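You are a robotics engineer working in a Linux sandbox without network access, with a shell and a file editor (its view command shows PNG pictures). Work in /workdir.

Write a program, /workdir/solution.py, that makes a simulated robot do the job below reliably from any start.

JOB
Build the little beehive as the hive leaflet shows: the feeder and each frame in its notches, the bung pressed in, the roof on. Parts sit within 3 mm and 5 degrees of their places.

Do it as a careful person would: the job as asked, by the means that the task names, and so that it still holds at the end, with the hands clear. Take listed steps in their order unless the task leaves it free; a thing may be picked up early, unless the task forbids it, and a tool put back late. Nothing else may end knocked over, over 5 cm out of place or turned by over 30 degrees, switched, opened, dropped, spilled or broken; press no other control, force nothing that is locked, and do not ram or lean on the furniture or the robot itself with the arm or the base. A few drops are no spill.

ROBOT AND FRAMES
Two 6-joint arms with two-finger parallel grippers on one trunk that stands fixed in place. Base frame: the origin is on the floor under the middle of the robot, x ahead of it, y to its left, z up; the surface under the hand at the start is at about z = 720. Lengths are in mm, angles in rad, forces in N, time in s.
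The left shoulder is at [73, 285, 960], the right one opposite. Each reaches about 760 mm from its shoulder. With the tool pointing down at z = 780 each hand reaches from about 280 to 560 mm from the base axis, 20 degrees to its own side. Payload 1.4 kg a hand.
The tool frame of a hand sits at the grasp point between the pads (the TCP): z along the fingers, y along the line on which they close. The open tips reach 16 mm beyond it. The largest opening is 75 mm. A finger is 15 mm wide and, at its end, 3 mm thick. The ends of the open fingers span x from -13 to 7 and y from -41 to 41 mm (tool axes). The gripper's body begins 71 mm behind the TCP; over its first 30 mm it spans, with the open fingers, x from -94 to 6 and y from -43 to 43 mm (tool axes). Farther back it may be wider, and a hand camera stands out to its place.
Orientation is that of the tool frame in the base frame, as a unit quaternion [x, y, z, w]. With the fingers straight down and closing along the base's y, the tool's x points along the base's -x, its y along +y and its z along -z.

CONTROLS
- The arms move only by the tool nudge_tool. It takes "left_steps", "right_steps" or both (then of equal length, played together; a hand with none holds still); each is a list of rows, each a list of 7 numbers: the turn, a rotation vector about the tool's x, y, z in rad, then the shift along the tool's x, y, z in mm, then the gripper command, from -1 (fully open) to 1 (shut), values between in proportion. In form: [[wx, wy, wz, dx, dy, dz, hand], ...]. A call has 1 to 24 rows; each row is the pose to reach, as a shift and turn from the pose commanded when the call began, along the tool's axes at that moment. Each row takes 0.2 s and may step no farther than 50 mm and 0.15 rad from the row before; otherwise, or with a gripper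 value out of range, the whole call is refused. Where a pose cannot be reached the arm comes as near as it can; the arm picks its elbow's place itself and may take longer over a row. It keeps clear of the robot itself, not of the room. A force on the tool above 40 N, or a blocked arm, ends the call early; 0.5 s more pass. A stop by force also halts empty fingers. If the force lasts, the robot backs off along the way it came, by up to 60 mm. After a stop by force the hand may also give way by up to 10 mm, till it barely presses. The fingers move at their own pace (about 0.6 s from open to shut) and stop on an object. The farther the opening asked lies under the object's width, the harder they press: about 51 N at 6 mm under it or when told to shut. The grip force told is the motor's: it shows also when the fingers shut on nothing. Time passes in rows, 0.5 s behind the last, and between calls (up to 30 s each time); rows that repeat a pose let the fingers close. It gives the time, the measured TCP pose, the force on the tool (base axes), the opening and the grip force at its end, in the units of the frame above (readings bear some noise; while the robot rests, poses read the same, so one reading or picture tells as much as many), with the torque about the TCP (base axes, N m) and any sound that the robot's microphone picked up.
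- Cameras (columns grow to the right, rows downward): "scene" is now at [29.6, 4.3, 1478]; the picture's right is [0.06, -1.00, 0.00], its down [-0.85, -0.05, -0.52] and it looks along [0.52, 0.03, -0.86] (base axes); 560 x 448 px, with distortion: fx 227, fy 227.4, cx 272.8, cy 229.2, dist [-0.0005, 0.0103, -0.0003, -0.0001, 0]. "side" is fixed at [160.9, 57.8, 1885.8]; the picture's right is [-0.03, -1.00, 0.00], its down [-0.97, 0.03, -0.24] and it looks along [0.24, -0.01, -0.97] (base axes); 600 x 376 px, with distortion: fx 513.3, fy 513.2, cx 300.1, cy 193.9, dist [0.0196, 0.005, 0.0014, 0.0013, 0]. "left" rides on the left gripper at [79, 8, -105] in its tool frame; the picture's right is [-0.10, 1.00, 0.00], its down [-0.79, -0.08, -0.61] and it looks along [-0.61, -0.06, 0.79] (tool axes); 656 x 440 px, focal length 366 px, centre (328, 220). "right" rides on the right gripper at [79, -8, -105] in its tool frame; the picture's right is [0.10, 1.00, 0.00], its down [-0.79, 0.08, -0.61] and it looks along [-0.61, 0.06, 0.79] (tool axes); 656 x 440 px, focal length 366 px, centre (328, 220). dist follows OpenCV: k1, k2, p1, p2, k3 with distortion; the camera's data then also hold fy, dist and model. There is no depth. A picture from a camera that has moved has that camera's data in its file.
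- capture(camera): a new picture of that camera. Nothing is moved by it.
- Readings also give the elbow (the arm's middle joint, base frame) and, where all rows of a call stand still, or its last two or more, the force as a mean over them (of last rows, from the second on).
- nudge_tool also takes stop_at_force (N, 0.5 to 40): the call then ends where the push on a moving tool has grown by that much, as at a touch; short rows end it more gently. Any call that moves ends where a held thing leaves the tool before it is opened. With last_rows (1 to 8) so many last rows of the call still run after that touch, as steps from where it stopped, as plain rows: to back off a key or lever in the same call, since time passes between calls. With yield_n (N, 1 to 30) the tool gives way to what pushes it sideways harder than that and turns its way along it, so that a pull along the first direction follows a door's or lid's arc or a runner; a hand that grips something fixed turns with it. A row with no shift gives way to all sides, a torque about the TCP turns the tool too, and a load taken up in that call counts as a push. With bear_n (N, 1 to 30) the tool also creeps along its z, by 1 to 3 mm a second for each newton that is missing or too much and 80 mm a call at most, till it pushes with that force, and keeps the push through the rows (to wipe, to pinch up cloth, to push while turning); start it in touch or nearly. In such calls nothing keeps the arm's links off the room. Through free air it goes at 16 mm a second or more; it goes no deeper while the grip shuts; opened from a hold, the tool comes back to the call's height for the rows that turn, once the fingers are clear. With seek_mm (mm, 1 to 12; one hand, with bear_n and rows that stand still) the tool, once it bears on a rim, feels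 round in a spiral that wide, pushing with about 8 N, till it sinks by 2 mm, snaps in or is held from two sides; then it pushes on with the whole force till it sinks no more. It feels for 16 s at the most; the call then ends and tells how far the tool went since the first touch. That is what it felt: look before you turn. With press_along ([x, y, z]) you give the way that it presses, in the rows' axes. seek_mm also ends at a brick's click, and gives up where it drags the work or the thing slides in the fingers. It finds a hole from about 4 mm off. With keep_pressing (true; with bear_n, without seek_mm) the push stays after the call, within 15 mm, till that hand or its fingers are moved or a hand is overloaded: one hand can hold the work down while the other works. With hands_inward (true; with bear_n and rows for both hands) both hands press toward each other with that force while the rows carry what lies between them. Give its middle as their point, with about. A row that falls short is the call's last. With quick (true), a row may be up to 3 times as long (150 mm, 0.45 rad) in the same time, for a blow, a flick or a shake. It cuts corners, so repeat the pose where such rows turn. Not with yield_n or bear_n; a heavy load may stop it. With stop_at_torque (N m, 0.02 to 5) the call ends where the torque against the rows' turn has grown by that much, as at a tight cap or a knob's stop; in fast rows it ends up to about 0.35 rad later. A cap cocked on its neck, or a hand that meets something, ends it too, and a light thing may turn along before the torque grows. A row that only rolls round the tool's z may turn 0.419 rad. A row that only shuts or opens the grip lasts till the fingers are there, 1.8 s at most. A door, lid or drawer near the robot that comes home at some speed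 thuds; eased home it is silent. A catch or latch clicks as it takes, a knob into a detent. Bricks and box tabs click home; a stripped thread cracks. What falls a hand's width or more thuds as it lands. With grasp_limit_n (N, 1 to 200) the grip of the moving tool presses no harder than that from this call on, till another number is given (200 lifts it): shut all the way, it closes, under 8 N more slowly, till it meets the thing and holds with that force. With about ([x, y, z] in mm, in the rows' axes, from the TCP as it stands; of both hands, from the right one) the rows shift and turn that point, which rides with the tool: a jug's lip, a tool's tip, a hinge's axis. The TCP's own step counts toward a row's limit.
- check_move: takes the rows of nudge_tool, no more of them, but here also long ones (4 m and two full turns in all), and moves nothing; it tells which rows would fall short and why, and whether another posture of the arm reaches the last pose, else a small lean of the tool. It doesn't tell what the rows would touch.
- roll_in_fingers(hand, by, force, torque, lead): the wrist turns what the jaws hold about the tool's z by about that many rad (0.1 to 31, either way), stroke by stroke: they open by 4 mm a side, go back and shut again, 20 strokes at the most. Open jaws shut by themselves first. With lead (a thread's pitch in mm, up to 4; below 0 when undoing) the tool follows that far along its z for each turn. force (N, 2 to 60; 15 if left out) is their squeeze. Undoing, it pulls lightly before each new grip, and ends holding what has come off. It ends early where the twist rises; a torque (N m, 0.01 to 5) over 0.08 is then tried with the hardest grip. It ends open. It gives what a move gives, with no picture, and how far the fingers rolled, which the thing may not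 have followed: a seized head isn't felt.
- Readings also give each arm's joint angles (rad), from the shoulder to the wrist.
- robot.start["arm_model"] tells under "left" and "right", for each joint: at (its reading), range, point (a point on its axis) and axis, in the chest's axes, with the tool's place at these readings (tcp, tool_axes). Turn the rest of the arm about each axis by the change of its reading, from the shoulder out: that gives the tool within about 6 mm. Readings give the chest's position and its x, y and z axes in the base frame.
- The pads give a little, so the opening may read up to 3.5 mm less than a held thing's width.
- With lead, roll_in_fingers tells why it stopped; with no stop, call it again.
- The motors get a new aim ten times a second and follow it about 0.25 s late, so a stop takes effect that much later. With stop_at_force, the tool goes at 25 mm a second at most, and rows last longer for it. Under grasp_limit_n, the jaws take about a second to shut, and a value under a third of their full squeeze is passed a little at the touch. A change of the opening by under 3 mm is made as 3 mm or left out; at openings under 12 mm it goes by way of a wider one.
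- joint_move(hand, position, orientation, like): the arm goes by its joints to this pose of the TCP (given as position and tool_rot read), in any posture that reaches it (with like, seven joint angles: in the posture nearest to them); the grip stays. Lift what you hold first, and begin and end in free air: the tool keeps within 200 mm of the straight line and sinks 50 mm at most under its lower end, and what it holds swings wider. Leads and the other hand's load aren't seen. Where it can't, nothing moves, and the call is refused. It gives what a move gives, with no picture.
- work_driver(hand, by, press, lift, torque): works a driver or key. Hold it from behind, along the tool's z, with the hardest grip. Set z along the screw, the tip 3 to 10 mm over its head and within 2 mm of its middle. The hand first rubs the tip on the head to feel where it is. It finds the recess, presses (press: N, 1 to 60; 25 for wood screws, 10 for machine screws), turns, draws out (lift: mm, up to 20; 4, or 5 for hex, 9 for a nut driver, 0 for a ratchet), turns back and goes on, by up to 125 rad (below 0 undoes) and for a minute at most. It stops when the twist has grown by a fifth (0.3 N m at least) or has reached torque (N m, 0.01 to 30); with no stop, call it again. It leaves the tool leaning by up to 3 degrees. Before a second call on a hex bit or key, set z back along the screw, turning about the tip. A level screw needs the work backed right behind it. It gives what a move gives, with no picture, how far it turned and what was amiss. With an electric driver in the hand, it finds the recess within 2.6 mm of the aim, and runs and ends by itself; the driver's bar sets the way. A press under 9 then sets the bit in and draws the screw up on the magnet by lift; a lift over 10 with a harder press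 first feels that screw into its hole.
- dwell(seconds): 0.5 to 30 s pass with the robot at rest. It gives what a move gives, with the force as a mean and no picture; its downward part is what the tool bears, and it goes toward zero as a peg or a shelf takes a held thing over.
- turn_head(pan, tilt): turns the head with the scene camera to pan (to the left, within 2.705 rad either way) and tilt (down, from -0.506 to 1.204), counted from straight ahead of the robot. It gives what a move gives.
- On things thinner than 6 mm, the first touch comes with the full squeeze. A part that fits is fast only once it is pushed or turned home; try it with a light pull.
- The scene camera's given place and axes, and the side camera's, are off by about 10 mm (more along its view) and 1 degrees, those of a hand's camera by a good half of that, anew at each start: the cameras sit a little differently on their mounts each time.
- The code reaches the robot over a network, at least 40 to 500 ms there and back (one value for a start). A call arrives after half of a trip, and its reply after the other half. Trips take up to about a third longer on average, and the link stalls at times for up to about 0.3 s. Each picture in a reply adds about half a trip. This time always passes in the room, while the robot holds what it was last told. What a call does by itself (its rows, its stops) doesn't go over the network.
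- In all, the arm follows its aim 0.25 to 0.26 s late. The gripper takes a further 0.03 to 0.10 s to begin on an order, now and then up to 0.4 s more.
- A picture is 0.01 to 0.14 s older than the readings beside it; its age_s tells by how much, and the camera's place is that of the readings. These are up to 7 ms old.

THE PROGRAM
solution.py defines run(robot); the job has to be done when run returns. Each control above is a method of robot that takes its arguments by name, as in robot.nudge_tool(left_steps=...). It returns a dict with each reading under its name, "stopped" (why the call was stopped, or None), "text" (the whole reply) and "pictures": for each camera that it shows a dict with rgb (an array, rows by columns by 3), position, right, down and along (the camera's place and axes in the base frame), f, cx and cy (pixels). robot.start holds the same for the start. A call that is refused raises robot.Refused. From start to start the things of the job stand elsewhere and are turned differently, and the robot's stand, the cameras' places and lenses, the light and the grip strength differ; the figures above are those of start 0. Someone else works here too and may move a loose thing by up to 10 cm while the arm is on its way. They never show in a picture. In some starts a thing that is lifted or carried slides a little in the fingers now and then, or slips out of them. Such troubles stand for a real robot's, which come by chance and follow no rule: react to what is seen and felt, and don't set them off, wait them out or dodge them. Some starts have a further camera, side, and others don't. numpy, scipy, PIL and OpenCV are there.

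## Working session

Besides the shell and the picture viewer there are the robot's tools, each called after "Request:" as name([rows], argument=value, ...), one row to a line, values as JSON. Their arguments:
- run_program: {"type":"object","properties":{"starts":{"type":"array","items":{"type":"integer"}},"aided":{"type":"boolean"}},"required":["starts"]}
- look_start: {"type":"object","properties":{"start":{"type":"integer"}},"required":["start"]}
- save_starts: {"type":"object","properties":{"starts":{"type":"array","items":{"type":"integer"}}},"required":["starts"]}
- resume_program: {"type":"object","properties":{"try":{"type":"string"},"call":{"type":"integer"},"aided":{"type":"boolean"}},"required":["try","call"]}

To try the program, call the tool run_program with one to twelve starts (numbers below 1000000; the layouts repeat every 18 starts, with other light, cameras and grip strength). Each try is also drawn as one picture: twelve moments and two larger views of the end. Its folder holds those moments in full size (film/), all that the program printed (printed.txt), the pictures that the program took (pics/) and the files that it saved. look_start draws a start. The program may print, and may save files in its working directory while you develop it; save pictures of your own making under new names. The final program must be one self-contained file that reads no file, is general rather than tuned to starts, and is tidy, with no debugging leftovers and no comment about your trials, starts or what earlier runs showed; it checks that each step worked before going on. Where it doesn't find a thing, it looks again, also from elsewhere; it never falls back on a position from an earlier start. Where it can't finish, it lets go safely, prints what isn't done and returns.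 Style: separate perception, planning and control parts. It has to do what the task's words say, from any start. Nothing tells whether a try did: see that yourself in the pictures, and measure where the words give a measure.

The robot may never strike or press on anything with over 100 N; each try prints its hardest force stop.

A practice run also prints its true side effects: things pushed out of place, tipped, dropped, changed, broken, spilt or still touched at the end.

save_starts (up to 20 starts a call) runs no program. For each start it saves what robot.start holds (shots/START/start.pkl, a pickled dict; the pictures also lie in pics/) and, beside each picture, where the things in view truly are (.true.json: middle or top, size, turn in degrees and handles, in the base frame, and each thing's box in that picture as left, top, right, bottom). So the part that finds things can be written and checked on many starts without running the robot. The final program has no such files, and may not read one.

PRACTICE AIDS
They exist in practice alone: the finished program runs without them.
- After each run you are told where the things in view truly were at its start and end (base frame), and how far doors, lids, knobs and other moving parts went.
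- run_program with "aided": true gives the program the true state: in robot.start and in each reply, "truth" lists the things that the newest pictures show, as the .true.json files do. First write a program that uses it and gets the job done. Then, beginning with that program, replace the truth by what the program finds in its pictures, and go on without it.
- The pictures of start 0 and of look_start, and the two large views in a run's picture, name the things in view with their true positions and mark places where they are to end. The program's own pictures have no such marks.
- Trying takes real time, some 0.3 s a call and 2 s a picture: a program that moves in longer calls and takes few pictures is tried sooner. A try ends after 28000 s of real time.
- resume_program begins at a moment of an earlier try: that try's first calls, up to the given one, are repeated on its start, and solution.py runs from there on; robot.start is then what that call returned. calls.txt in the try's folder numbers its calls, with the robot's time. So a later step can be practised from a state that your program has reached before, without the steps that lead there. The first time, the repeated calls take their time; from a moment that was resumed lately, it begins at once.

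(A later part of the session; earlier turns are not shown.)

```bash
cd /workdir; ls; wc -l src/*.py; cat src/a_geometry.py src/b_arm.py
```

```text
crop.py
dev.py
dev2.py
kin0.py
lib.py
lib0.py
lib1.py
m1.py
m2.py
m3.py
m4.py
m5.py
m_box.py
m_floor.py
m_rack.py
m_rest.py
mont.py
pics
runs
shots
solution.py
src
start0
t1.py
t2.py
t3.py
t4.py
tools_m.py
tr.py
truth.py
v
  211 src/a_geometry.py
  126 src/b_arm.py
  192 src/c_parts.py
  190 src/d_match.py
  174 src/e_world.py
  164 src/f_search.py
  122 src/g_space.py
  177 src/h_moves.py
 1356 total
import copy
import functools
import itertools

import cv2
import numpy as np
from scipy.sparse.csgraph import dijkstra
from scipy.spatial import ConvexHull
from scipy.spatial.transform import Rotation

# ======================================================================================
# Geometry: poses are 4 x 4 matrices in mm, bodies are unions of convex solids
# ======================================================================================

UP = np.array([0.0, 0.0, 1.0])


def pose(position=(0, 0, 0), rotation=None):
    T = np.eye(4)
    T[:3, 3] = position
    if rotation is not None:
        T[:3, :3] = rotation
    return T


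def turn(axis, degrees):
    return pose(rotation=Rotation.from_euler(axis, degrees, degrees=True).as_matrix())


def shift(x=0.0, y=0.0, z=0.0):
    return pose((x, y, z))


def inverse(T):
    out = np.zeros_like(T)
    out[..., :3, :3] = np.swapaxes(T[..., :3, :3], -1, -2)
    out[..., :3, 3] = -np.einsum("...ji,...j->...i", T[..., :3, :3], T[..., :3, 3])
    out[..., 3, 3] = 1
    return out


def apply(T, points):
    return points @ np.swapaxes(T[..., :3, :3], -1, -2) + (T[:3, 3] if T.ndim == 2 else T[..., None, :3, 3])


def from_twist(v):
    """Pose from a shift (mm) and a rotation vector (rad)."""
    return pose(v[:3], cv2.Rodrigues(np.array(v[3:6], float))[0])


def to_twist(T):
    return np.r_[T[:3, 3], Rotation.from_matrix(T[:3, :3]).as_rotvec()]


def skew(v):
    return np.array([[0, -v[2], v[1]], [v[2], 0, -v[0]], [-v[1], v[0], 0]])


def adjoint(T):
    """Maps a small twist in T's own axes to the axes that T is given in."""
    R = T[:3, :3]
    return np.block([[R, skew(T[:3, 3]) @ R], [np.zeros((3, 3)), R]])


def unit(v):
    return v / (np.linalg.norm(v, axis=-1, keepdims=True) + 1e-12)


def yaw_of(T):
    return np.degrees(np.arctan2(T[1, 0] - T[0, 1], T[0, 0] + T[1, 1]))


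def tilt_of(T):
    return np.degrees(np.arccos(np.clip(T[2, 2], -1, 1)))


def gap(A, B):
    """Distance (mm) and angle (degrees) between two poses."""
    v = to_twist(inverse(A) @ B)
    return np.linalg.norm(v[:3]), np.degrees(np.linalg.norm(v[3:]))


def blend(A, B, share):
    return A @ from_twist(to_twist(inverse(A) @ B) * share)


class Solid:
    """A convex solid. Its material tells which flush joints show as edges."""

    def __init__(self, corners, material="wood", smooth=False):
        hull = ConvexHull(np.array(corners, float))
        self.corners = hull.points[hull.vertices]
        self.material, self.smooth = material, smooth
        _, first = np.unique(hull.equations.round(4) + 0.0, axis=0, return_index=True)
        self.planes = hull.equations[first]
        self.edges = []
        for a, (face, others) in enumerate(zip(hull.simplices, hull.neighbors)):
            for k, b in enumerate(others):
                normals = hull.equations[[a, b], :3]
                if a < b and normals[0] @ normals[1] < 0.9999:
                    self.edges.append((*hull.points[np.delete(face, k)], *normals))

    def depth(self, points):
        """Below zero inside; outside it is a lower bound of the distance."""
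        return (points @ self.planes[:, :3].T + self.planes[:, 3]).max(-1)


def block(x, y, z, material="wood"):
    return Solid(list(itertools.product(x, y, z)), material)


def loft(*levels, material="wood"):
    """Hull of rectangles, each given as (x range, y range, z)."""
    return Solid([(a, b, z) for x, y, z in levels for a in x for b in y], material)


def lathe(*levels, material="wood", centre=(0, 0), sides=24):
    """Hull of circles, each given as (radius, z)."""
    angles = np.arange(sides) * 2 * np.pi / sides
    ring = np.c_[np.cos(angles), np.sin(angles)]
    return Solid([(*(centre + r * c), z) for r, z in levels for c in ring], material, smooth=True)


def moved(solids, T):
    return [Solid(apply(T, s.corners), s.material, s.smooth) for s in solids]


def span(a, b, side=1):
    return sorted((a * side, b * side))


class Body:
    """A union of convex solids, with points sampled along its visible edges."""

    def __init__(self, solids, spacing=4.0, lines=()):
        self.solids, self.spacing = solids, spacing
        self.corners = np.vstack([s.corners for s in solids])
        self.low, self.high = self.corners.min(0), self.corners.max(0)
        self.middle = (self.low + self.high) / 2
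        self.radius = np.linalg.norm(self.high - self.middle)
        most = max(len(s.planes) for s in solids)
        self.planes = np.stack([np.resize(s.planes, (most, 4)) for s in solids], 1)
        bounds = np.array([(s.corners.min(0), s.corners.max(0)) for s in solids])
        self.box_middles, self.box_halves = bounds.mean(1), (bounds[:, 1] - bounds[:, 0]) / 2
        self.lines = lines
        if spacing:
            self._sample_edges(spacing, lines)

    def _sample_edges(self, spacing, lines):
        rows = []
        edges = [(*e, s.smooth) for s in self.solids for e in s.edges] + [(*l, False) for l in lines]
        for number, (a, b, n1, n2, smooth) in enumerate(edges):
            a, b = np.array(a, float), np.array(b, float)
            length = np.linalg.norm(b - a)
            count = max(1, round(length / spacing))
            outline_only = smooth and np.dot(n1, n2) > 0.9
            if length > 1.5:
                for t in (np.arange(count) + 0.5) / count:
                    rows.append([*(a + t * (b - a)), *unit(b - a), *n1, *n2, outline_only, number,
                                 number >= len(edges) - len(lines)])
        rows = np.array(rows, float)
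        rows = rows[np.sort(np.unique(rows[:, :3].round(1), axis=0, return_index=True)[1])]
        points, along, n1 = rows[:, :3], rows[:, 3:6], rows[:, 6:9]
        angles = (np.arange(24) + 0.5) * np.pi / 12
        ring = points[:, None] + 0.2 * (np.cos(angles)[:, None] * n1[:, None]
                                        + np.sin(angles)[:, None] * np.cross(along, n1)[:, None])
        inside = np.array([s.depth(ring) < 0 for s in self.solids])
        filled = inside.any(0).sum(1)
        materials = sum(inside[[s.material == m for s in self.solids]].any((0, 2)).astype(int)
                        for m in {s.material for s in self.solids})
        keep = (filled < 24) & ((filled != 12) | (materials > 1) | (rows[:, 12] > 0)) | (rows[:, 14] > 0)
        rows = rows[keep]
        self.points, self.along = rows[:, :3], rows[:, 3:6]
        self.normals = rows[:, 6:12].reshape(-1, 2, 3)
        self.outline_only, self.edge = rows[:, 12] > 0, rows[:, 13].astype(int)

    def keep_edges(self, keep):
        for name in ("points", "along", "normals", "outline_only", "edge"):
            setattr(self, name, getattr(self, name)[keep])

    def distance(self, points, limit):
        """Distance of points from the solids' bounding boxes (below zero inside), no more than limit."""
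        out = np.array(np.broadcast_to(limit, len(points)), float)
        near = np.flatnonzero((np.abs(points - self.middle) - (self.high - self.middle)).max(1) < out)
        over = np.abs(points[near, None] - self.box_middles) - self.box_halves
        outside = np.sqrt((np.maximum(over, 0) ** 2).sum(2)) + np.minimum(over.max(2), 0)
        out[near] = np.minimum(out[near], outside.min(1))
        return out

    def hides(self, points, eye, grow=-0.05, start=0.4):
        """Which of the points the body hides from the eye (all in the body's axes)."""
        rays = eye - points
        length = np.linalg.norm(rays, axis=1)
        rays = rays / length[:, None]
        hidden = np.zeros(len(points), bool)
        with np.errstate(divide="ignore", invalid="ignore"):
            t = (np.array([self.low - grow, self.high + grow])[:, None] - points) / rays
        near = np.maximum(t.min(0).max(1), start) < np.minimum(t.max(0).min(1), length)
        height = self.planes[..., :3] @ points[near].T + self.planes[..., 3:] - grow
        rate = self.planes[..., :3] @ rays[near].T
        t = -height / np.where(np.abs(rate) < 1e-9, 1e-9, rate)
        enter = np.where(rate <= -1e-9, t, start).max(0)
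        leave = np.where(rate > -1e-9, t, np.inf).min(0)
        hidden[near] = (np.maximum(enter, start) < np.minimum(leave, length[near])).any(0)
        return hidden

    def visible(self, eye):
        """Indices of the edge points seen from the eye, given in the body's axes."""
        facing = np.einsum("nkj,nj->nk", self.normals, eye - self.points) > 0
        index = np.flatnonzero(~self.outline_only | (facing[:, 0] != facing[:, 1]))
        return index[~self.hides(self.points[index], eye)]
# ======================================================================================
# The robot: kinematics and shape
# ======================================================================================

SIDE = {"left": 1, "right": -1}
OTHER = {"left": "right", "right": "left"}
DOWN = pose(rotation=np.diag([-1.0, 1.0, -1.0]))
OPEN_WIDTH = 75.0
JOINT_LOW = np.array([-1.9, -1.536, 0.44, -1.536, -1.42, -2.059])
JOINT_HIGH = np.array([1.9, 2.059, 3.054, 1.536, 1.42, 2.059])
JOINT_AXES = (2, 1, 1, 1, 0, 2)
UPPER_ARM, FOREARM, WRIST = 264.0, np.array([-60.0, 0.0, 245.0]), 74.0
TCP_OFFSET = np.array([44.0, 0.0, 166.3])
CAMERA_MOUNT = {"left": from_twist(np.r_[79.1, 7.6, -105.0, np.radians([-28.43, -31.35, 91.74])]),
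                "right": from_twist(np.r_[79.0, -8.0, -104.3, np.radians([-30.58, -27.72, 81.09])])}


def shoulder(hand):
    return shift(60, 300 * SIDE[hand], 960)


def hinge(axis, angle):
    T = np.zeros(np.shape(angle) + (4, 4))
    i, j = (axis + 1) % 3, (axis + 2) % 3
    T[..., axis, axis] = T[..., 3, 3] = 1
    T[..., i, i] = T[..., j, j] = np.cos(angle)
    T[..., j, i] = np.sin(angle)
    T[..., i, j] = -np.sin(angle)
    return T


LINK_STEPS = (pose(), shift(x=20), shift(z=UPPER_ARM), pose(FOREARM) @ turn("y", 180), shift(z=-WRIST), pose())


def link_poses(base, q):
    """Poses of the six links and of the tool, for any number of postures."""
    poses = [base]
    for k, (step, axis) in enumerate(zip(LINK_STEPS, JOINT_AXES)):
        poses.append(poses[-1] @ step @ hinge(axis, q[..., k]))
    return np.stack(poses[1:] + [poses[-1] @ DOWN @ pose(TCP_OFFSET)], -3)


def joint_angles(base, tool):
    """Elbow-up postures for tool poses; a pose out of reach gets a straight elbow, which is out of range."""
    wrist = inverse(base) @ tool @ pose(-TCP_OFFSET) @ DOWN
    x, y, z = (wrist[..., k, 3] for k in range(3))
    heading = np.arctan2(y, x)
    M = hinge(2, -heading) @ wrist
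    pitch = np.arctan2(M[..., 0, 2], M[..., 2, 2])
    out, up = np.hypot(x, y) - 20 + WRIST * np.sin(pitch), z + WRIST * np.cos(pitch)
    reach, forearm = np.hypot(out, up), np.linalg.norm(FOREARM)
    bend = np.arccos(np.clip((reach ** 2 - UPPER_ARM ** 2 - forearm ** 2) / (2 * UPPER_ARM * forearm), -1, 1))
    lean = np.arctan2(out, up) - np.arctan2(forearm * np.sin(bend), UPPER_ARM + forearm * np.cos(bend))
    elbow = bend + np.arctan2(-FOREARM[0], FOREARM[2])
    return np.stack([heading, lean, elbow, pitch - lean - elbow + np.pi, np.arcsin(np.clip(-M[..., 1, 2], -1, 1)),
                     np.arctan2(M[..., 1, 0], M[..., 1, 1])], -1)


def joint_margin(q):
    return np.minimum(q - JOINT_LOW, JOINT_HIGH - q).min(-1)


def gravity_torques(poses, load=0.0, load_at=(0, 0, 0)):
    """Torques (N m) that the weight of the links and of a load (kg, in tool axes) puts on the joints."""
    links = np.array([1, 2, 3, 4, 6, 6])
    centres = np.array([(0, 0, 132), FOREARM / 2, (0, 0, -37), (0, 0, 0), (-35, 0, -100), load_at], float)
    weights = 9.81e-3 * np.array([1.3, 1.0, 0.45, 0.4, 0.6, load]) * (links >= np.arange(6)[:, None])
    levers = weights @ apply(poses[links], centres[:, None])[:, 0] - weights.sum(1)[:, None] * poses[:6, :3, 3]
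    axes = poses[np.arange(6), :3, JOINT_AXES]
    return levers[:, 0] * axes[:, 1] - levers[:, 1] * axes[:, 0]


# A finger's sections from tip to root: z, back and front in x, thickness.
FINGER = np.array([(15.8, -5.4, 5.3, 2.74), (3.2, -16.9, 5.9, 4.47), (-13.0, -27.6, 6.7, 6.7), (-53.8, -54.7, 8.4, 21.9)])
FINGER_LEVELS = (15.8, 11, 6, 1, -5, -13, -21, -30, -42, -53.8)
# Rounded bars of the arm: link (6 is the tool), the two ends, radius.
ARM_BARS = ((1, (0, 0, 110), (0, 0, 264), 46), (2, (0, 0, 0), (-60, 0, 60), 46), (2, (-60, 0, 60), (-60, 0, 245), 42),
            (3, (0, 0, 0), (0, 0, -74), 42), (3, (0, 0, -74), (70, 0, -74), 36),
            (6, (-44, 0, -115), (-44, 0, -190), 33), (6, (-83, 0, -100), (-83, 0, -105), 17),
            (6, (-16, 0, -128), (75, 0, -128), 11), (6, (85, -8, -122), (85, 8, -122), 19))


def finger_section(z):
    return [np.interp(-z, -FINGER[:, 0], FINGER[:, k]) for k in (1, 2, 3)]


def finger_solids(width, levels):
    sections = [(z, *finger_section(z)) for z in levels]
    return [loft(*[((back, front), span(width / 2, width / 2 + thick, side), z) for z, back, front, thick in pair])
            for side in (1, -1) for pair in zip(sections, sections[1:])]


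@functools.lru_cache(maxsize=None)
def finger_outline(width):
    """The fingers as their own camera sees them."""
    body = Body(finger_solids(width, FINGER[:, 0]), 1.5)
    x, y, z = body.points.T
    joint = np.isclose(z[:, None], FINGER[1:, 0]).any(1)
    body.keep_edges((z > -50) & ~joint & ~((np.abs(y) < width / 2 + 0.01) & (x > 3) & (z < 15.7)))
    body.outline_only[:] = True
    return body


@functools.lru_cache(maxsize=None)
def gripper_body(width):
    roots = [block((-98, 8), span(width / 2, width / 2 + 23, side), (-70, -54)) for side in (1, -1)]
    return Body(finger_solids(width, FINGER_LEVELS) + roots + [block((-98, 8), (-43, 43), (-95, -62))], 0)


LINK_BODIES = [(link, Body([block(*np.c_[np.minimum(a, b) - 0.9 * r, np.maximum(a, b) + 0.9 * r])], 0))
               for link, a, b, r in ARM_BARS]


@functools.lru_cache(maxsize=None)
def arm_balls(width):
    """Balls that fill an arm: rows of link, centre and radius."""
    balls = [(link, *centre, r) for link, a, b, r in ARM_BARS
             for centre in np.linspace(a, b, 2 + int(np.linalg.norm(np.subtract(a, b)) / r))]
    balls += [(6, x, y, -80, 17) for x in np.linspace(-85, -5, 5) for y in (-30, 0, 30)]
    for side in (1, -1):
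        balls += [(6, x, side * (width / 2 + 11), -64, 13) for x in np.linspace(-88, -2, 7)]
        for z in FINGER_LEVELS:
            back, front, thick = finger_section(z)
            balls += [(6, x, side * (width / 2 + y), z, 0) for y in (0, thick)
                      for x in np.linspace(back, front, 2 + int((front - back) / 13))]
    return np.array(balls)
```

```bash
cd /workdir; cat src/c_parts.py src/d_match.py
```

```text
# ======================================================================================
# The parts: shapes, ways to grip them, ways they can lie. Axes: x away from the robot,
# y along the hive to the left, z up, as the part sits in the finished hive.
# ======================================================================================

TABLE, BOARD = 720.0, 730.0
NOTCHES = 85.0 - 34 * np.arange(6)
DECK, LEDGE, BOX_HEIGHT, RACK_LEDGE = 30.0, 92.0, 105.0, 76.0
CROWN_THICKNESS, CROWN_HEIGHT, HOLE = 8.0, 26.0, (0.0, -85.0)
PLUG_LENGTH, ROOF_DEPTH = 9.7, 38.0
X, Y = np.array([1.0, 0.0, 0.0]), np.array([0.0, 1.0, 0.0])
BOTH = (1, -1)
HALF_TURN = (pose(), turn("z", 180))


class Grasp:
    """A tool pose in the part's axes, with the part's width there and the opening to come with."""

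    def __init__(self, T, width, opening, cost):
        self.T, self.width, self.opening, self.cost = T, width, opening, cost


def pinches(tip, across, down, width, pitches, shifts=(0,), room=8.0, cost=0.0, shift_cost=0.02):
    """Grasps that close along `across`, with the fingertips as far `down` as the point `tip`."""
    grasps = []
    for sign, pitch, offset in itertools.product(BOTH, pitches, shifts):
        upright = pose(tip, np.c_[np.cross(sign * across, down), sign * across, down])
        s, c = np.sin(np.radians(pitch)), np.cos(np.radians(pitch))
        lowest = max(z * c + x * s for z, back, front, _ in FINGER[:2] for x in (back, front))
        T = upright @ shift(offset + 8 * s, 0, -lowest) @ turn("y", -pitch)
        grasps.append(Grasp(T, width, min(OPEN_WIDTH, width + 2 * room),
                            cost + (pitch / 60) ** 2 + shift_cost * abs(offset)))
    return grasps


class Part:
    def __init__(self, solids, mass=0.0, grasps=(), rests=(pose(),), alike=(pose(),), spacing=4.0, lines=(),
                 wobble=3.0):
        self.body = Body(solids, spacing, lines)
        self.mass, self.grasps, self.alike, self.wobble = mass, list(grasps), alike, wobble
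        self.rests = [shift(z=-apply(T, self.body.corners)[:, 2].min()) @ T for T in rests]
        skin, self.patches = [], []
        for solid, middle, half in zip(solids, self.body.box_middles, self.body.box_halves):
            grid = np.array(list(itertools.product(*[np.linspace(-1, 1, 2 + int(h / 10)) for h in half])))
            skin.append(middle + half * grid[np.abs(grid).max(1) == 1])
            for axis, side, a, b in itertools.product(range(3), BOTH, (-0.6, 0, 0.6), (-0.5, 0.5)):
                if solid.material in COLOURS and np.prod(half) / half[axis] > 100:
                    point = middle + half * np.roll([side, a, b], axis) + 0.2 * side * np.eye(3)[axis]
                    self.patches.append((point, solid.material))
        skin = np.vstack(skin)
        self.skin = skin[np.unique((skin / 7).round(), axis=0, return_index=True)[1]]


COLOURS = ("paint", "metal", "comb")


def tooth(x, y, z, material):
    """One of the bevelled teeth between two notches."""
    return loft((x, (y - 7.25, y + 7.25), z), (x, (y - 7.25, y + 7.25), z + 4.8), (x, (y - 4.4, y + 4.4), z + 9.1),
                material=material)


def make_floor():
    def rim(x, y, top_x, top_y):
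        return loft((x, y, DECK), (x, y, 33.6), (top_x, top_y, 38))

    long = (-123.1, 123.1)
    solids = [block((-77.6, 77.6), (-130.5, 130.5), (20.5, DECK)), rim((67.5, 77.5), long, (70.2, 77.5), long),
              block((-115.7, -77.7), (-59.6, 59.6), (18.8, 28.5), "landing")]
    for s in BOTH:
        solids += [rim((-77.5, 77.5), span(123.1, 133, s), (-77.5, 77.5), span(125.8, 133, s)),
                   rim((-77.5, -67.5), span(49.9, 123.1, s), (-77.5, -70.2), span(49.9, 123.1, s)),
                   block((-76.9, 76.9), span(83.6, 113.5, s), (0, 20.5))]
    return Part(solids, wobble=0.1)


def make_box():
    inner, top = (-108.3, 108.3), BOX_HEIGHT
    solids = [block((52.6, 66.5), inner, (0, LEDGE), "paint"), block((-66.5, -52.6), inner, (12, LEDGE), "paint"),
              block((-66.8, -66.5), (-96, -66), (46.5, 76.5), "paper")]
    grasps = []
    for s in BOTH:
        post, plate = span(34.2, 43.2, s), span(27.2, 43.2, s)
        solids += [block((-66.5, 66.5), span(108.3, 122, s), (0, top), "paint"),
                   block(span(60.6, 66.5, s), inner, (LEDGE, top), "paint"),
                   block((-66.5, -52.6), span(25, 108.3, s), (0, 12), "paint"),
                   loft(((-72, -66.5), post, 0), ((-72, -66.5), post, 40), ((-72, -66.5), span(35.7, 41.7, s), 44.6),
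                        material="tin"),
                   loft(((-74.5, -72), plate, 0), ((-74.5, -72), plate, 39), ((-74.5, -73.5), plate, 44.7),
                        material="tin")]
        solids += [tooth(span(52.6, 60.6, s), 34 * k, LEDGE, "tin") for k in range(-3, 4)]
        grasps += pinches((59.55 * s, 0, 60), X, -UP, 13.9, range(-24, 49, 12), (0, -15, 15), room=14, shift_cost=0.04)
        grasps += pinches((0, 115.15 * s, 60), Y, -UP, 13.7, range(0, 49, 12), room=14, cost=2.0)
    return Part(solids, 0.35, grasps)


def top_bar_grasps(body_width):
    """The grasps that frames and feeder share: by the bar, by the body, and by the ends of the bar."""
    grasps = pinches((0, 0, -9), Y, -UP, 18, range(-10, 71, 10), (0, 20, -20), room=4.5)
    grasps += pinches((0, 0, -48), Y, UP, body_width, (0, 30), cost=0.5)
    for s in BOTH:
        grasps += pinches((26 * s, 0, -42), Y, -s * X, body_width, (-30, 0, 30), cost=0.5)
    return grasps


def frame_solids():
    return [block((-59.3, 59.3), (-9, 9), (0, 10.3), "bar"), block((-41.4, 41.4), (-7.9, 7.9), (-70.3, -63.2)),
            block((-41.4, 41.4), (-6, 6), (-63.2, 0), "comb"),
            *[block(span(41.4, 47.4, s), (-7.9, 7.9), (-70.3, 0)) for s in BOTH]]


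def make_frame():
    grasps = top_bar_grasps(15.8)
    for s, end in itertools.product(BOTH, BOTH):
        grasps += pinches((56.5 * end, -5 * s, 5.15), UP, -s * Y, 10.3, (0,), room=6, cost=1.5)
    return Part(frame_solids(), 0.04, grasps, (pose(), turn("x", 90)), HALF_TURN, 3.0)


def make_feeder():
    solids = [block((-59.3, 59.3), (-9.1, 9.1), (0, 10.3)), block((-46.6, 46.6), (-11.6, 11.6), (-70.3, -15.5), "paint"),
              *[block(span(42, 45, s), (-7.7, 7.7), (-15.5, 0), "paint") for s in BOTH]]
    grasps = top_bar_grasps(23.2)
    for s in BOTH:
        grasps += pinches((0, -7 * s, 5.15), UP, -s * Y, 10.3, (-15, 0, 15, 30), (0, 15, -15), room=5, cost=0.7)
    label = [((40 * s, -9.1, 10.3), (40 * s, 9.1, 10.3), UP, UP) for s in BOTH]
    part = Part(solids, 0.05, grasps, (pose(), turn("x", 90)), HALF_TURN, 3.0, label)
    part.patches += [(np.array([x, 0, 10.5]), "paint") for x in np.linspace(-32, 32, 8)]
    return part


def rack_solids():
    solids = [block((-75, 225), (-200, 110), (-10, 0), "board"), block((-67.2, 9.6), (-156.2, -150.6), (0, 20.3)),
              block((-67.2, 9.6), (-167.3, -161.3), (0, 20.3))]
    for s in BOTH:
        x = span(52.2, 62.5, s)
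        solids += [block(x, (-106.5, 106.5), (65.7, RACK_LEDGE), "rail")]
        solids += [tooth(x, y, RACK_LEDGE, "wood") for y in (-101.5, -68, -34, 0, 34, 68, 101.5)]
        solids += [block(span(53.4, 62, s), span(98.6, 107, t), (0, 65.7)) for t in BOTH]
    return solids


def make_full_rack():
    solids = rack_solids()[1:]
    for y in NOTCHES[:5]:
        solids += moved(frame_solids(), shift(0, y, RACK_LEDGE))
    return Part(solids, wobble=0.2)


def make_slide():
    plate = (0, 4)
    solids = [loft((plate, (-30.5, 30.5), 0), (plate, (-33, 33), 2.5), (plate, (-33, 33), 76), material="metal"),
              block((-20, 0), (-9, 9), (57, 75))]
    grasps = pinches((-2.5, 0, 66), Y, X, 18, range(-60, 61, 15), room=9)
    grasps += pinches((-2.5, 0, 66), UP, X, 18, (-30, 0, 30), room=9, cost=0.5)
    for z, cost in ((28, 0.3), (38, 0.0), (50, 0.2), (62, 0.5)):
        grasps += pinches((-6, 0, z), Y, -X, 66, range(-45, 61, 15), cost=cost)
    rests = (turn("y", -71), turn("y", -90), turn("y", 90))
    return Part(solids, 0.06, grasps, rests, spacing=2.0, wobble=9.0)


def make_crown():
    t = CROWN_THICKNESS
    solids = [block((-66.5, 66.5), (-122, 122), (0, t), "ply"),
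              *[block((-65, 65), (y - 6.7, y + 6.7), (t, CROWN_HEIGHT)) for y in (-114.5, 0, 114.5)]]
    angles = np.linspace(0, 2 * np.pi, 25)
    ring = np.c_[HOLE[0] + 12.5 * np.cos(angles), HOLE[1] + 12.5 * np.sin(angles), np.full(25, t)]
    grasps = pinches((0, 0, t + 2.5), Y, -UP, 13.4, range(-30, 61, 10), (0, 15, -15), room=12)
    return Part(solids, 0.15, grasps, lines=[(a, b, UP, UP) for a, b in zip(ring, ring[1:])])


def make_bung():
    solids = [lathe((16, PLUG_LENGTH), (16, 23)), lathe((10, 0), (12.5, 3), (12.5, PLUG_LENGTH))]
    turns = [turn("z", a) for a in range(0, 360, 15)]
    grasps = [grasp for T in turns[:12] for grasp in pinches((0, 0, 11.5), T[:3, 1], -UP, 32, range(0, 46, 15), room=7)]
    return Part(solids, 0.005, grasps, alike=turns, spacing=2.0)


def make_roof():
    solids = [block((-76.5, 76.5), (-132, 132), (39, 46), "metal"), block((-75.5, 75.5), (-131, 131), (0, 39)),
              block((-7.1, 7.1), (-39, 39), (46, 65.5))]
    grasps = pinches((0, 0, 48), X, -UP, 14.2, range(-35, 56, 5), (0, 10, -10), room=14, shift_cost=0.05)
    return Part(solids, 0.3, grasps, alike=HALF_TURN)


PARTS = {"floor": make_floor(), "box": make_box(), "slide": make_slide(), "feeder": make_feeder(),
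         "frame": make_frame(), "crown": make_crown(), "bung": make_bung(), "roof": make_roof(),
         "rack": Part(rack_solids()), "stock": make_full_rack()}
FRAMES = [f"frame {k}" for k in range(1, 6)]


def part_of(name):
    return PARTS[name.split()[0]]
# ======================================================================================
# Perception I: fitting a body's edges to one picture
# ======================================================================================

BINS = 12


class Picture:
    """A camera picture, its lens, and maps of the nearest edge of each direction."""

    def __init__(self, data):
        self.rgb = data["rgb"]
        self.size = np.array(self.rgb.shape[1::-1])
        self.f = float(data["f"])
        self.centre = np.array([data["cx"], data["cy"]]) - 0.5
        self.lens = np.zeros(4)
        axes = np.array([data["right"], data["down"], data["along"]]).T
        self.told_pose = pose(data["position"], Rotation.from_matrix(axes).as_matrix())
        self.log = cv2.GaussianBlur(np.log(self.rgb.astype(np.float32) + 25), (0, 0), 0.6)
        self._maps = None

    def project(self, points):
        """Pixels of points; the lens's errors are its scale, its centre and its radial bend."""
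        ray = points[..., :2] / np.maximum(points[..., 2:], 1.0)
        spread = np.minimum(ray[..., :1] ** 2 + ray[..., 1:] ** 2, 2.0)
        return ray * (self.f * (1 + self.lens[0] + self.lens[3] * spread)) + (self.centre + self.lens[1:3])

    def inside(self, pixels, border=3):
        return ((pixels > border) & (pixels < self.size - 1 - border)).all(-1)

    def index(self, pixels):
        column = np.clip(pixels[..., 0] + 0.5, 0, self.size[0] - 1).astype(np.int32)
        return np.clip(pixels[..., 1] + 0.5, 0, self.size[1] - 1).astype(np.int32), column

    @property
    def maps(self):
        """Per direction and pixel: the way (x, y) to the nearest edge, and its strength."""
        if self._maps is None:
            y, x = np.mgrid[-5:6, -5:6]
            normals = [(np.cos(a), np.sin(a)) for a in np.arange(BINS) * np.pi / BINS]
            slopes = []
            for nx, ny in normals:
                across, along = x * nx + y * ny, y * nx - x * ny
                kernel = across * np.exp(-across ** 2 / 1.1 - along ** 2 / 9.0)
                slope = cv2.filter2D(self.log, -1, (kernel / (kernel * across).sum()).astype(np.float32))
                slopes.append(np.sqrt(np.einsum("ijk,ijk->ij", slope, slope)))
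            strongest = np.max(slopes, axis=0)
            self.faint = float(np.clip(2.0 * np.percentile(strongest[::4, ::4], 25), 0.02, 0.06))
            grid = np.dstack(np.meshgrid(*map(np.arange, self.size))).astype(np.float32)
            self._maps = np.zeros((BINS, *strongest.shape, 3), np.float32)
            for out, slope, (nx, ny) in zip(self._maps, slopes, normals):
                before, after = (cv2.warpAffine(slope, np.float32([[1, 0, s * nx], [0, 1, s * ny]]), tuple(self.size),
                                                borderMode=cv2.BORDER_REPLICATE) for s in (1, -1))
                edge = (slope > before) & (slope >= after) & (slope > 0.88 * strongest) & (slope > 0.8 * self.faint)
                edge[0, 0] = True
                _, label = cv2.distanceTransformWithLabels((~edge).astype(np.uint8), cv2.DIST_L2, 5,
                                                           labelType=cv2.DIST_LABEL_PIXEL)
                a, b, c = before[edge], slope[edge], after[edge]
                offset = np.clip(0.5 * (a - c) / np.minimum(a - 2 * b + c, -1e-9), -0.5, 0.5)
                table = np.c_[grid[edge] + offset[:, None] * [nx, ny], b * b / (b * b + self.faint ** 2)]
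                out[:] = table.astype(np.float32)[label - 1]
                out[..., :2] -= grid
        return self._maps

    def nearest_edge(self, pixels, bins):
        rows, columns = self.index(pixels)
        found = self.maps[bins, rows, columns]
        return found[..., :2] + np.stack([columns, rows], -1) - pixels, found[..., 2]

    def edge_offsets(self, pixels, normals, sigma):
        """Sub-pixel way along each normal to the edges near by, with a weight and a match score."""
        reach = np.ceil(3 * sigma + 1)
        steps = np.arange(-reach - 0.5, reach + 0.51, 0.5)
        line = pixels[:, None] + steps[:, None] * normals[:, None]
        tangents = normals[:, None, ::-1] * [-1, 1]
        profile = sum(cv2.remap(self.log, (line + k * tangents).astype(np.float32), None, cv2.INTER_LINEAR,
                                borderMode=cv2.BORDER_REPLICATE) for k in range(-2, 3)) / 5
        slope = np.linalg.norm(profile[:, 2:] - profile[:, :-2], axis=2)
        a, b, c = slope[:, :-2], slope[:, 1:-1], slope[:, 2:]
        way = steps[2:-2] + np.clip(0.25 * (a - c) / np.minimum(a - 2 * b + c, -1e-9), -0.5, 0.5)
        weight = ((b > a) & (b >= c)) * b * b / (b * b + self.faint ** 2) * np.exp(-way ** 2 / (2 * sigma ** 2))
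        total = weight.sum(1)
        return (weight * way).sum(1) / (total + 1e-9), total / (total + 0.25), weight.max(1)


def direction_bins(normals):
    return np.round(np.arctan2(normals[..., 1], normals[..., 0]) * BINS / np.pi).astype(int) % BINS


class Outline:
    """The edge points of a body that a picture should show, about evenly spread over it."""

    def __init__(self, picture, body, T, screens=(), spacing=4.0):
        index = body.visible(inverse(T)[:3, 3])
        points = apply(T, body.points[index])
        pixels = picture.project(points)
        step = picture.project(points + body.along[index] @ T[:3, :3].T) - pixels
        length = np.linalg.norm(step, axis=1)
        keep = (points[:, 2] > 20) & picture.inside(pixels)
        keep &= (index * 0.618034) % 1 < length * body.spacing / spacing
        for screen, S, grow in screens:
            back = inverse(S)
            keep[keep] = ~screen.hides(apply(back, points[keep]), back[:3, 3], grow, start=2.5)
        self.index = index[keep]
        self.points = body.points[self.index]
        self.pixels = pixels[keep]
        self.normals = unit(step[keep])[:, ::-1] * [-1, 1]
        self.picture = picture

    def __len__(self):
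        return len(self.index)

    def jacobian(self, T):
        """Pixels, and their motion along the normals per twist of the body and per error of the lens."""
        p, n, f = apply(T, self.points), self.normals, self.picture.f
        ray = p[:, :2] / p[:, 2:]
        outward = (n * ray).sum(1)
        a = np.c_[n, -outward] * (f / p[:, 2:]) @ T[:3, :3]
        return self.picture.project(p), np.c_[a, np.cross(self.points, a),
                                              f * outward, n, f * outward * (ray ** 2).sum(1)]


class Match:
    """A fitted pose in the camera, what the picture alone tells of it, and how well it fits."""

    def __init__(self, T, information=None, pull=None, score=0.0, count=0, merit=-np.inf):
        self.T, self.information, self.pull = T, information, pull
        self.score, self.count, self.merit = score, count, merit


def scatter_fit(picture, outline, T, covariance, starts):
    """Twists of T that fit best, found by running many starts to their nearest edges at once."""
    J = outline.jacobian(T)[1][:, :6]
    spread = np.sqrt(np.median(np.einsum("ni,ij,nj->n", J, covariance, J)))
    twists = np.random.default_rng(0).normal(size=(starts, 6)) @ np.linalg.cholesky(covariance).T * 1.2
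    twists[0] = 0
    prior, bins = np.linalg.inv(covariance), direction_bins(outline.normals)
    pairs = (J[:, :, None] * J[:, None]).reshape(-1, 36)
    widest = np.clip(0.6 * spread, 1.5, 7)
    for step, sigma in enumerate(np.r_[widest, np.geomspace(widest, 1.3, 9), 1.1]):
        poses = np.tile(np.eye(4), (len(twists), 1, 1))
        poses[:, :3, :3], poses[:, :3, 3] = Rotation.from_rotvec(twists[:, 3:]).as_matrix(), twists[:, :3]
        pixels = picture.project(apply(T @ poses, outline.points))
        way, strength = picture.nearest_edge(pixels, bins)
        error = (way * outline.normals).sum(-1)
        weight = strength * np.exp(-(error ** 2 + 0.2 * (way ** 2).sum(-1)) / (2.4 * sigma ** 2))
        weight *= picture.inside(pixels, 0)
        merit = 0.3 * weight.sum(1) - 0.5 * np.einsum("ki,ij,kj->k", twists, prior, twists)
        noise = 8 * sigma
        H = (weight @ pairs).reshape(-1, 6, 6) / noise + prior
        twists = twists + 1.3 * np.linalg.solve(H, ((weight * error) @ J / noise - twists @ prior)[..., None])[..., 0]
        if step in (4, 7):
            twists = twists[np.argsort(-merit)[:max(8, len(twists) // 2)]]
    best = []
    for twist in twists[np.argsort(-merit)]:
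        if len(best) < 3 and all(np.sqrt(np.mean((J @ (twist - other)) ** 2)) > 1.0 for other in best):
            best.append(twist)
    return best


def polish_fit(picture, body, T, expected, covariance, screens):
    """Sub-pixel fit from T on, held near the expected pose by its covariance."""
    prior = np.linalg.inv(covariance)
    for step, sigma in enumerate((2.0, 1.5, 1.2, 1.0, 1.0, 0.8, 0.8)):
        if step in (0, 3):
            outline = Outline(picture, body, T, screens)
            if len(outline) < 8:
                return Match(T)
        pixels, J = outline.jacobian(T)
        error, weight, score = picture.edge_offsets(pixels, outline.normals, sigma)
        hits = np.bincount(body.edge[outline.index], weight)[body.edge[outline.index]]
        weight = weight / (0.5 + 0.12 * hits)
        information, pull = J.T @ (J * weight[:, None]), J.T @ (weight * error)
        off = to_twist(inverse(expected) @ T)
        match = Match(T, information, pull, score.mean(), len(outline),
                      0.3 * (score - 0.3).sum() - 0.5 * off @ prior @ off)
        T = T @ from_twist(1.2 * np.linalg.solve(information[:6, :6] + prior, pull[:6] - prior @ off))
    return match


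def fit_body(picture, body, T, covariance, screens=(), starts=120):
    """Best fit of the body near the pose T (in the camera), whose twist has this covariance."""
    outline = Outline(picture, body, T, screens)
    if len(outline) > 350:
        outline = Outline(picture, body, T, screens, spacing=4.0 * len(outline) / 300)
    if len(outline) < 8:
        return Match(T)
    fits = [polish_fit(picture, body, T @ from_twist(twist), T, covariance, screens)
            for twist in scatter_fit(picture, outline, T, covariance, starts)]
    return max(fits, key=lambda match: match.merit)
```

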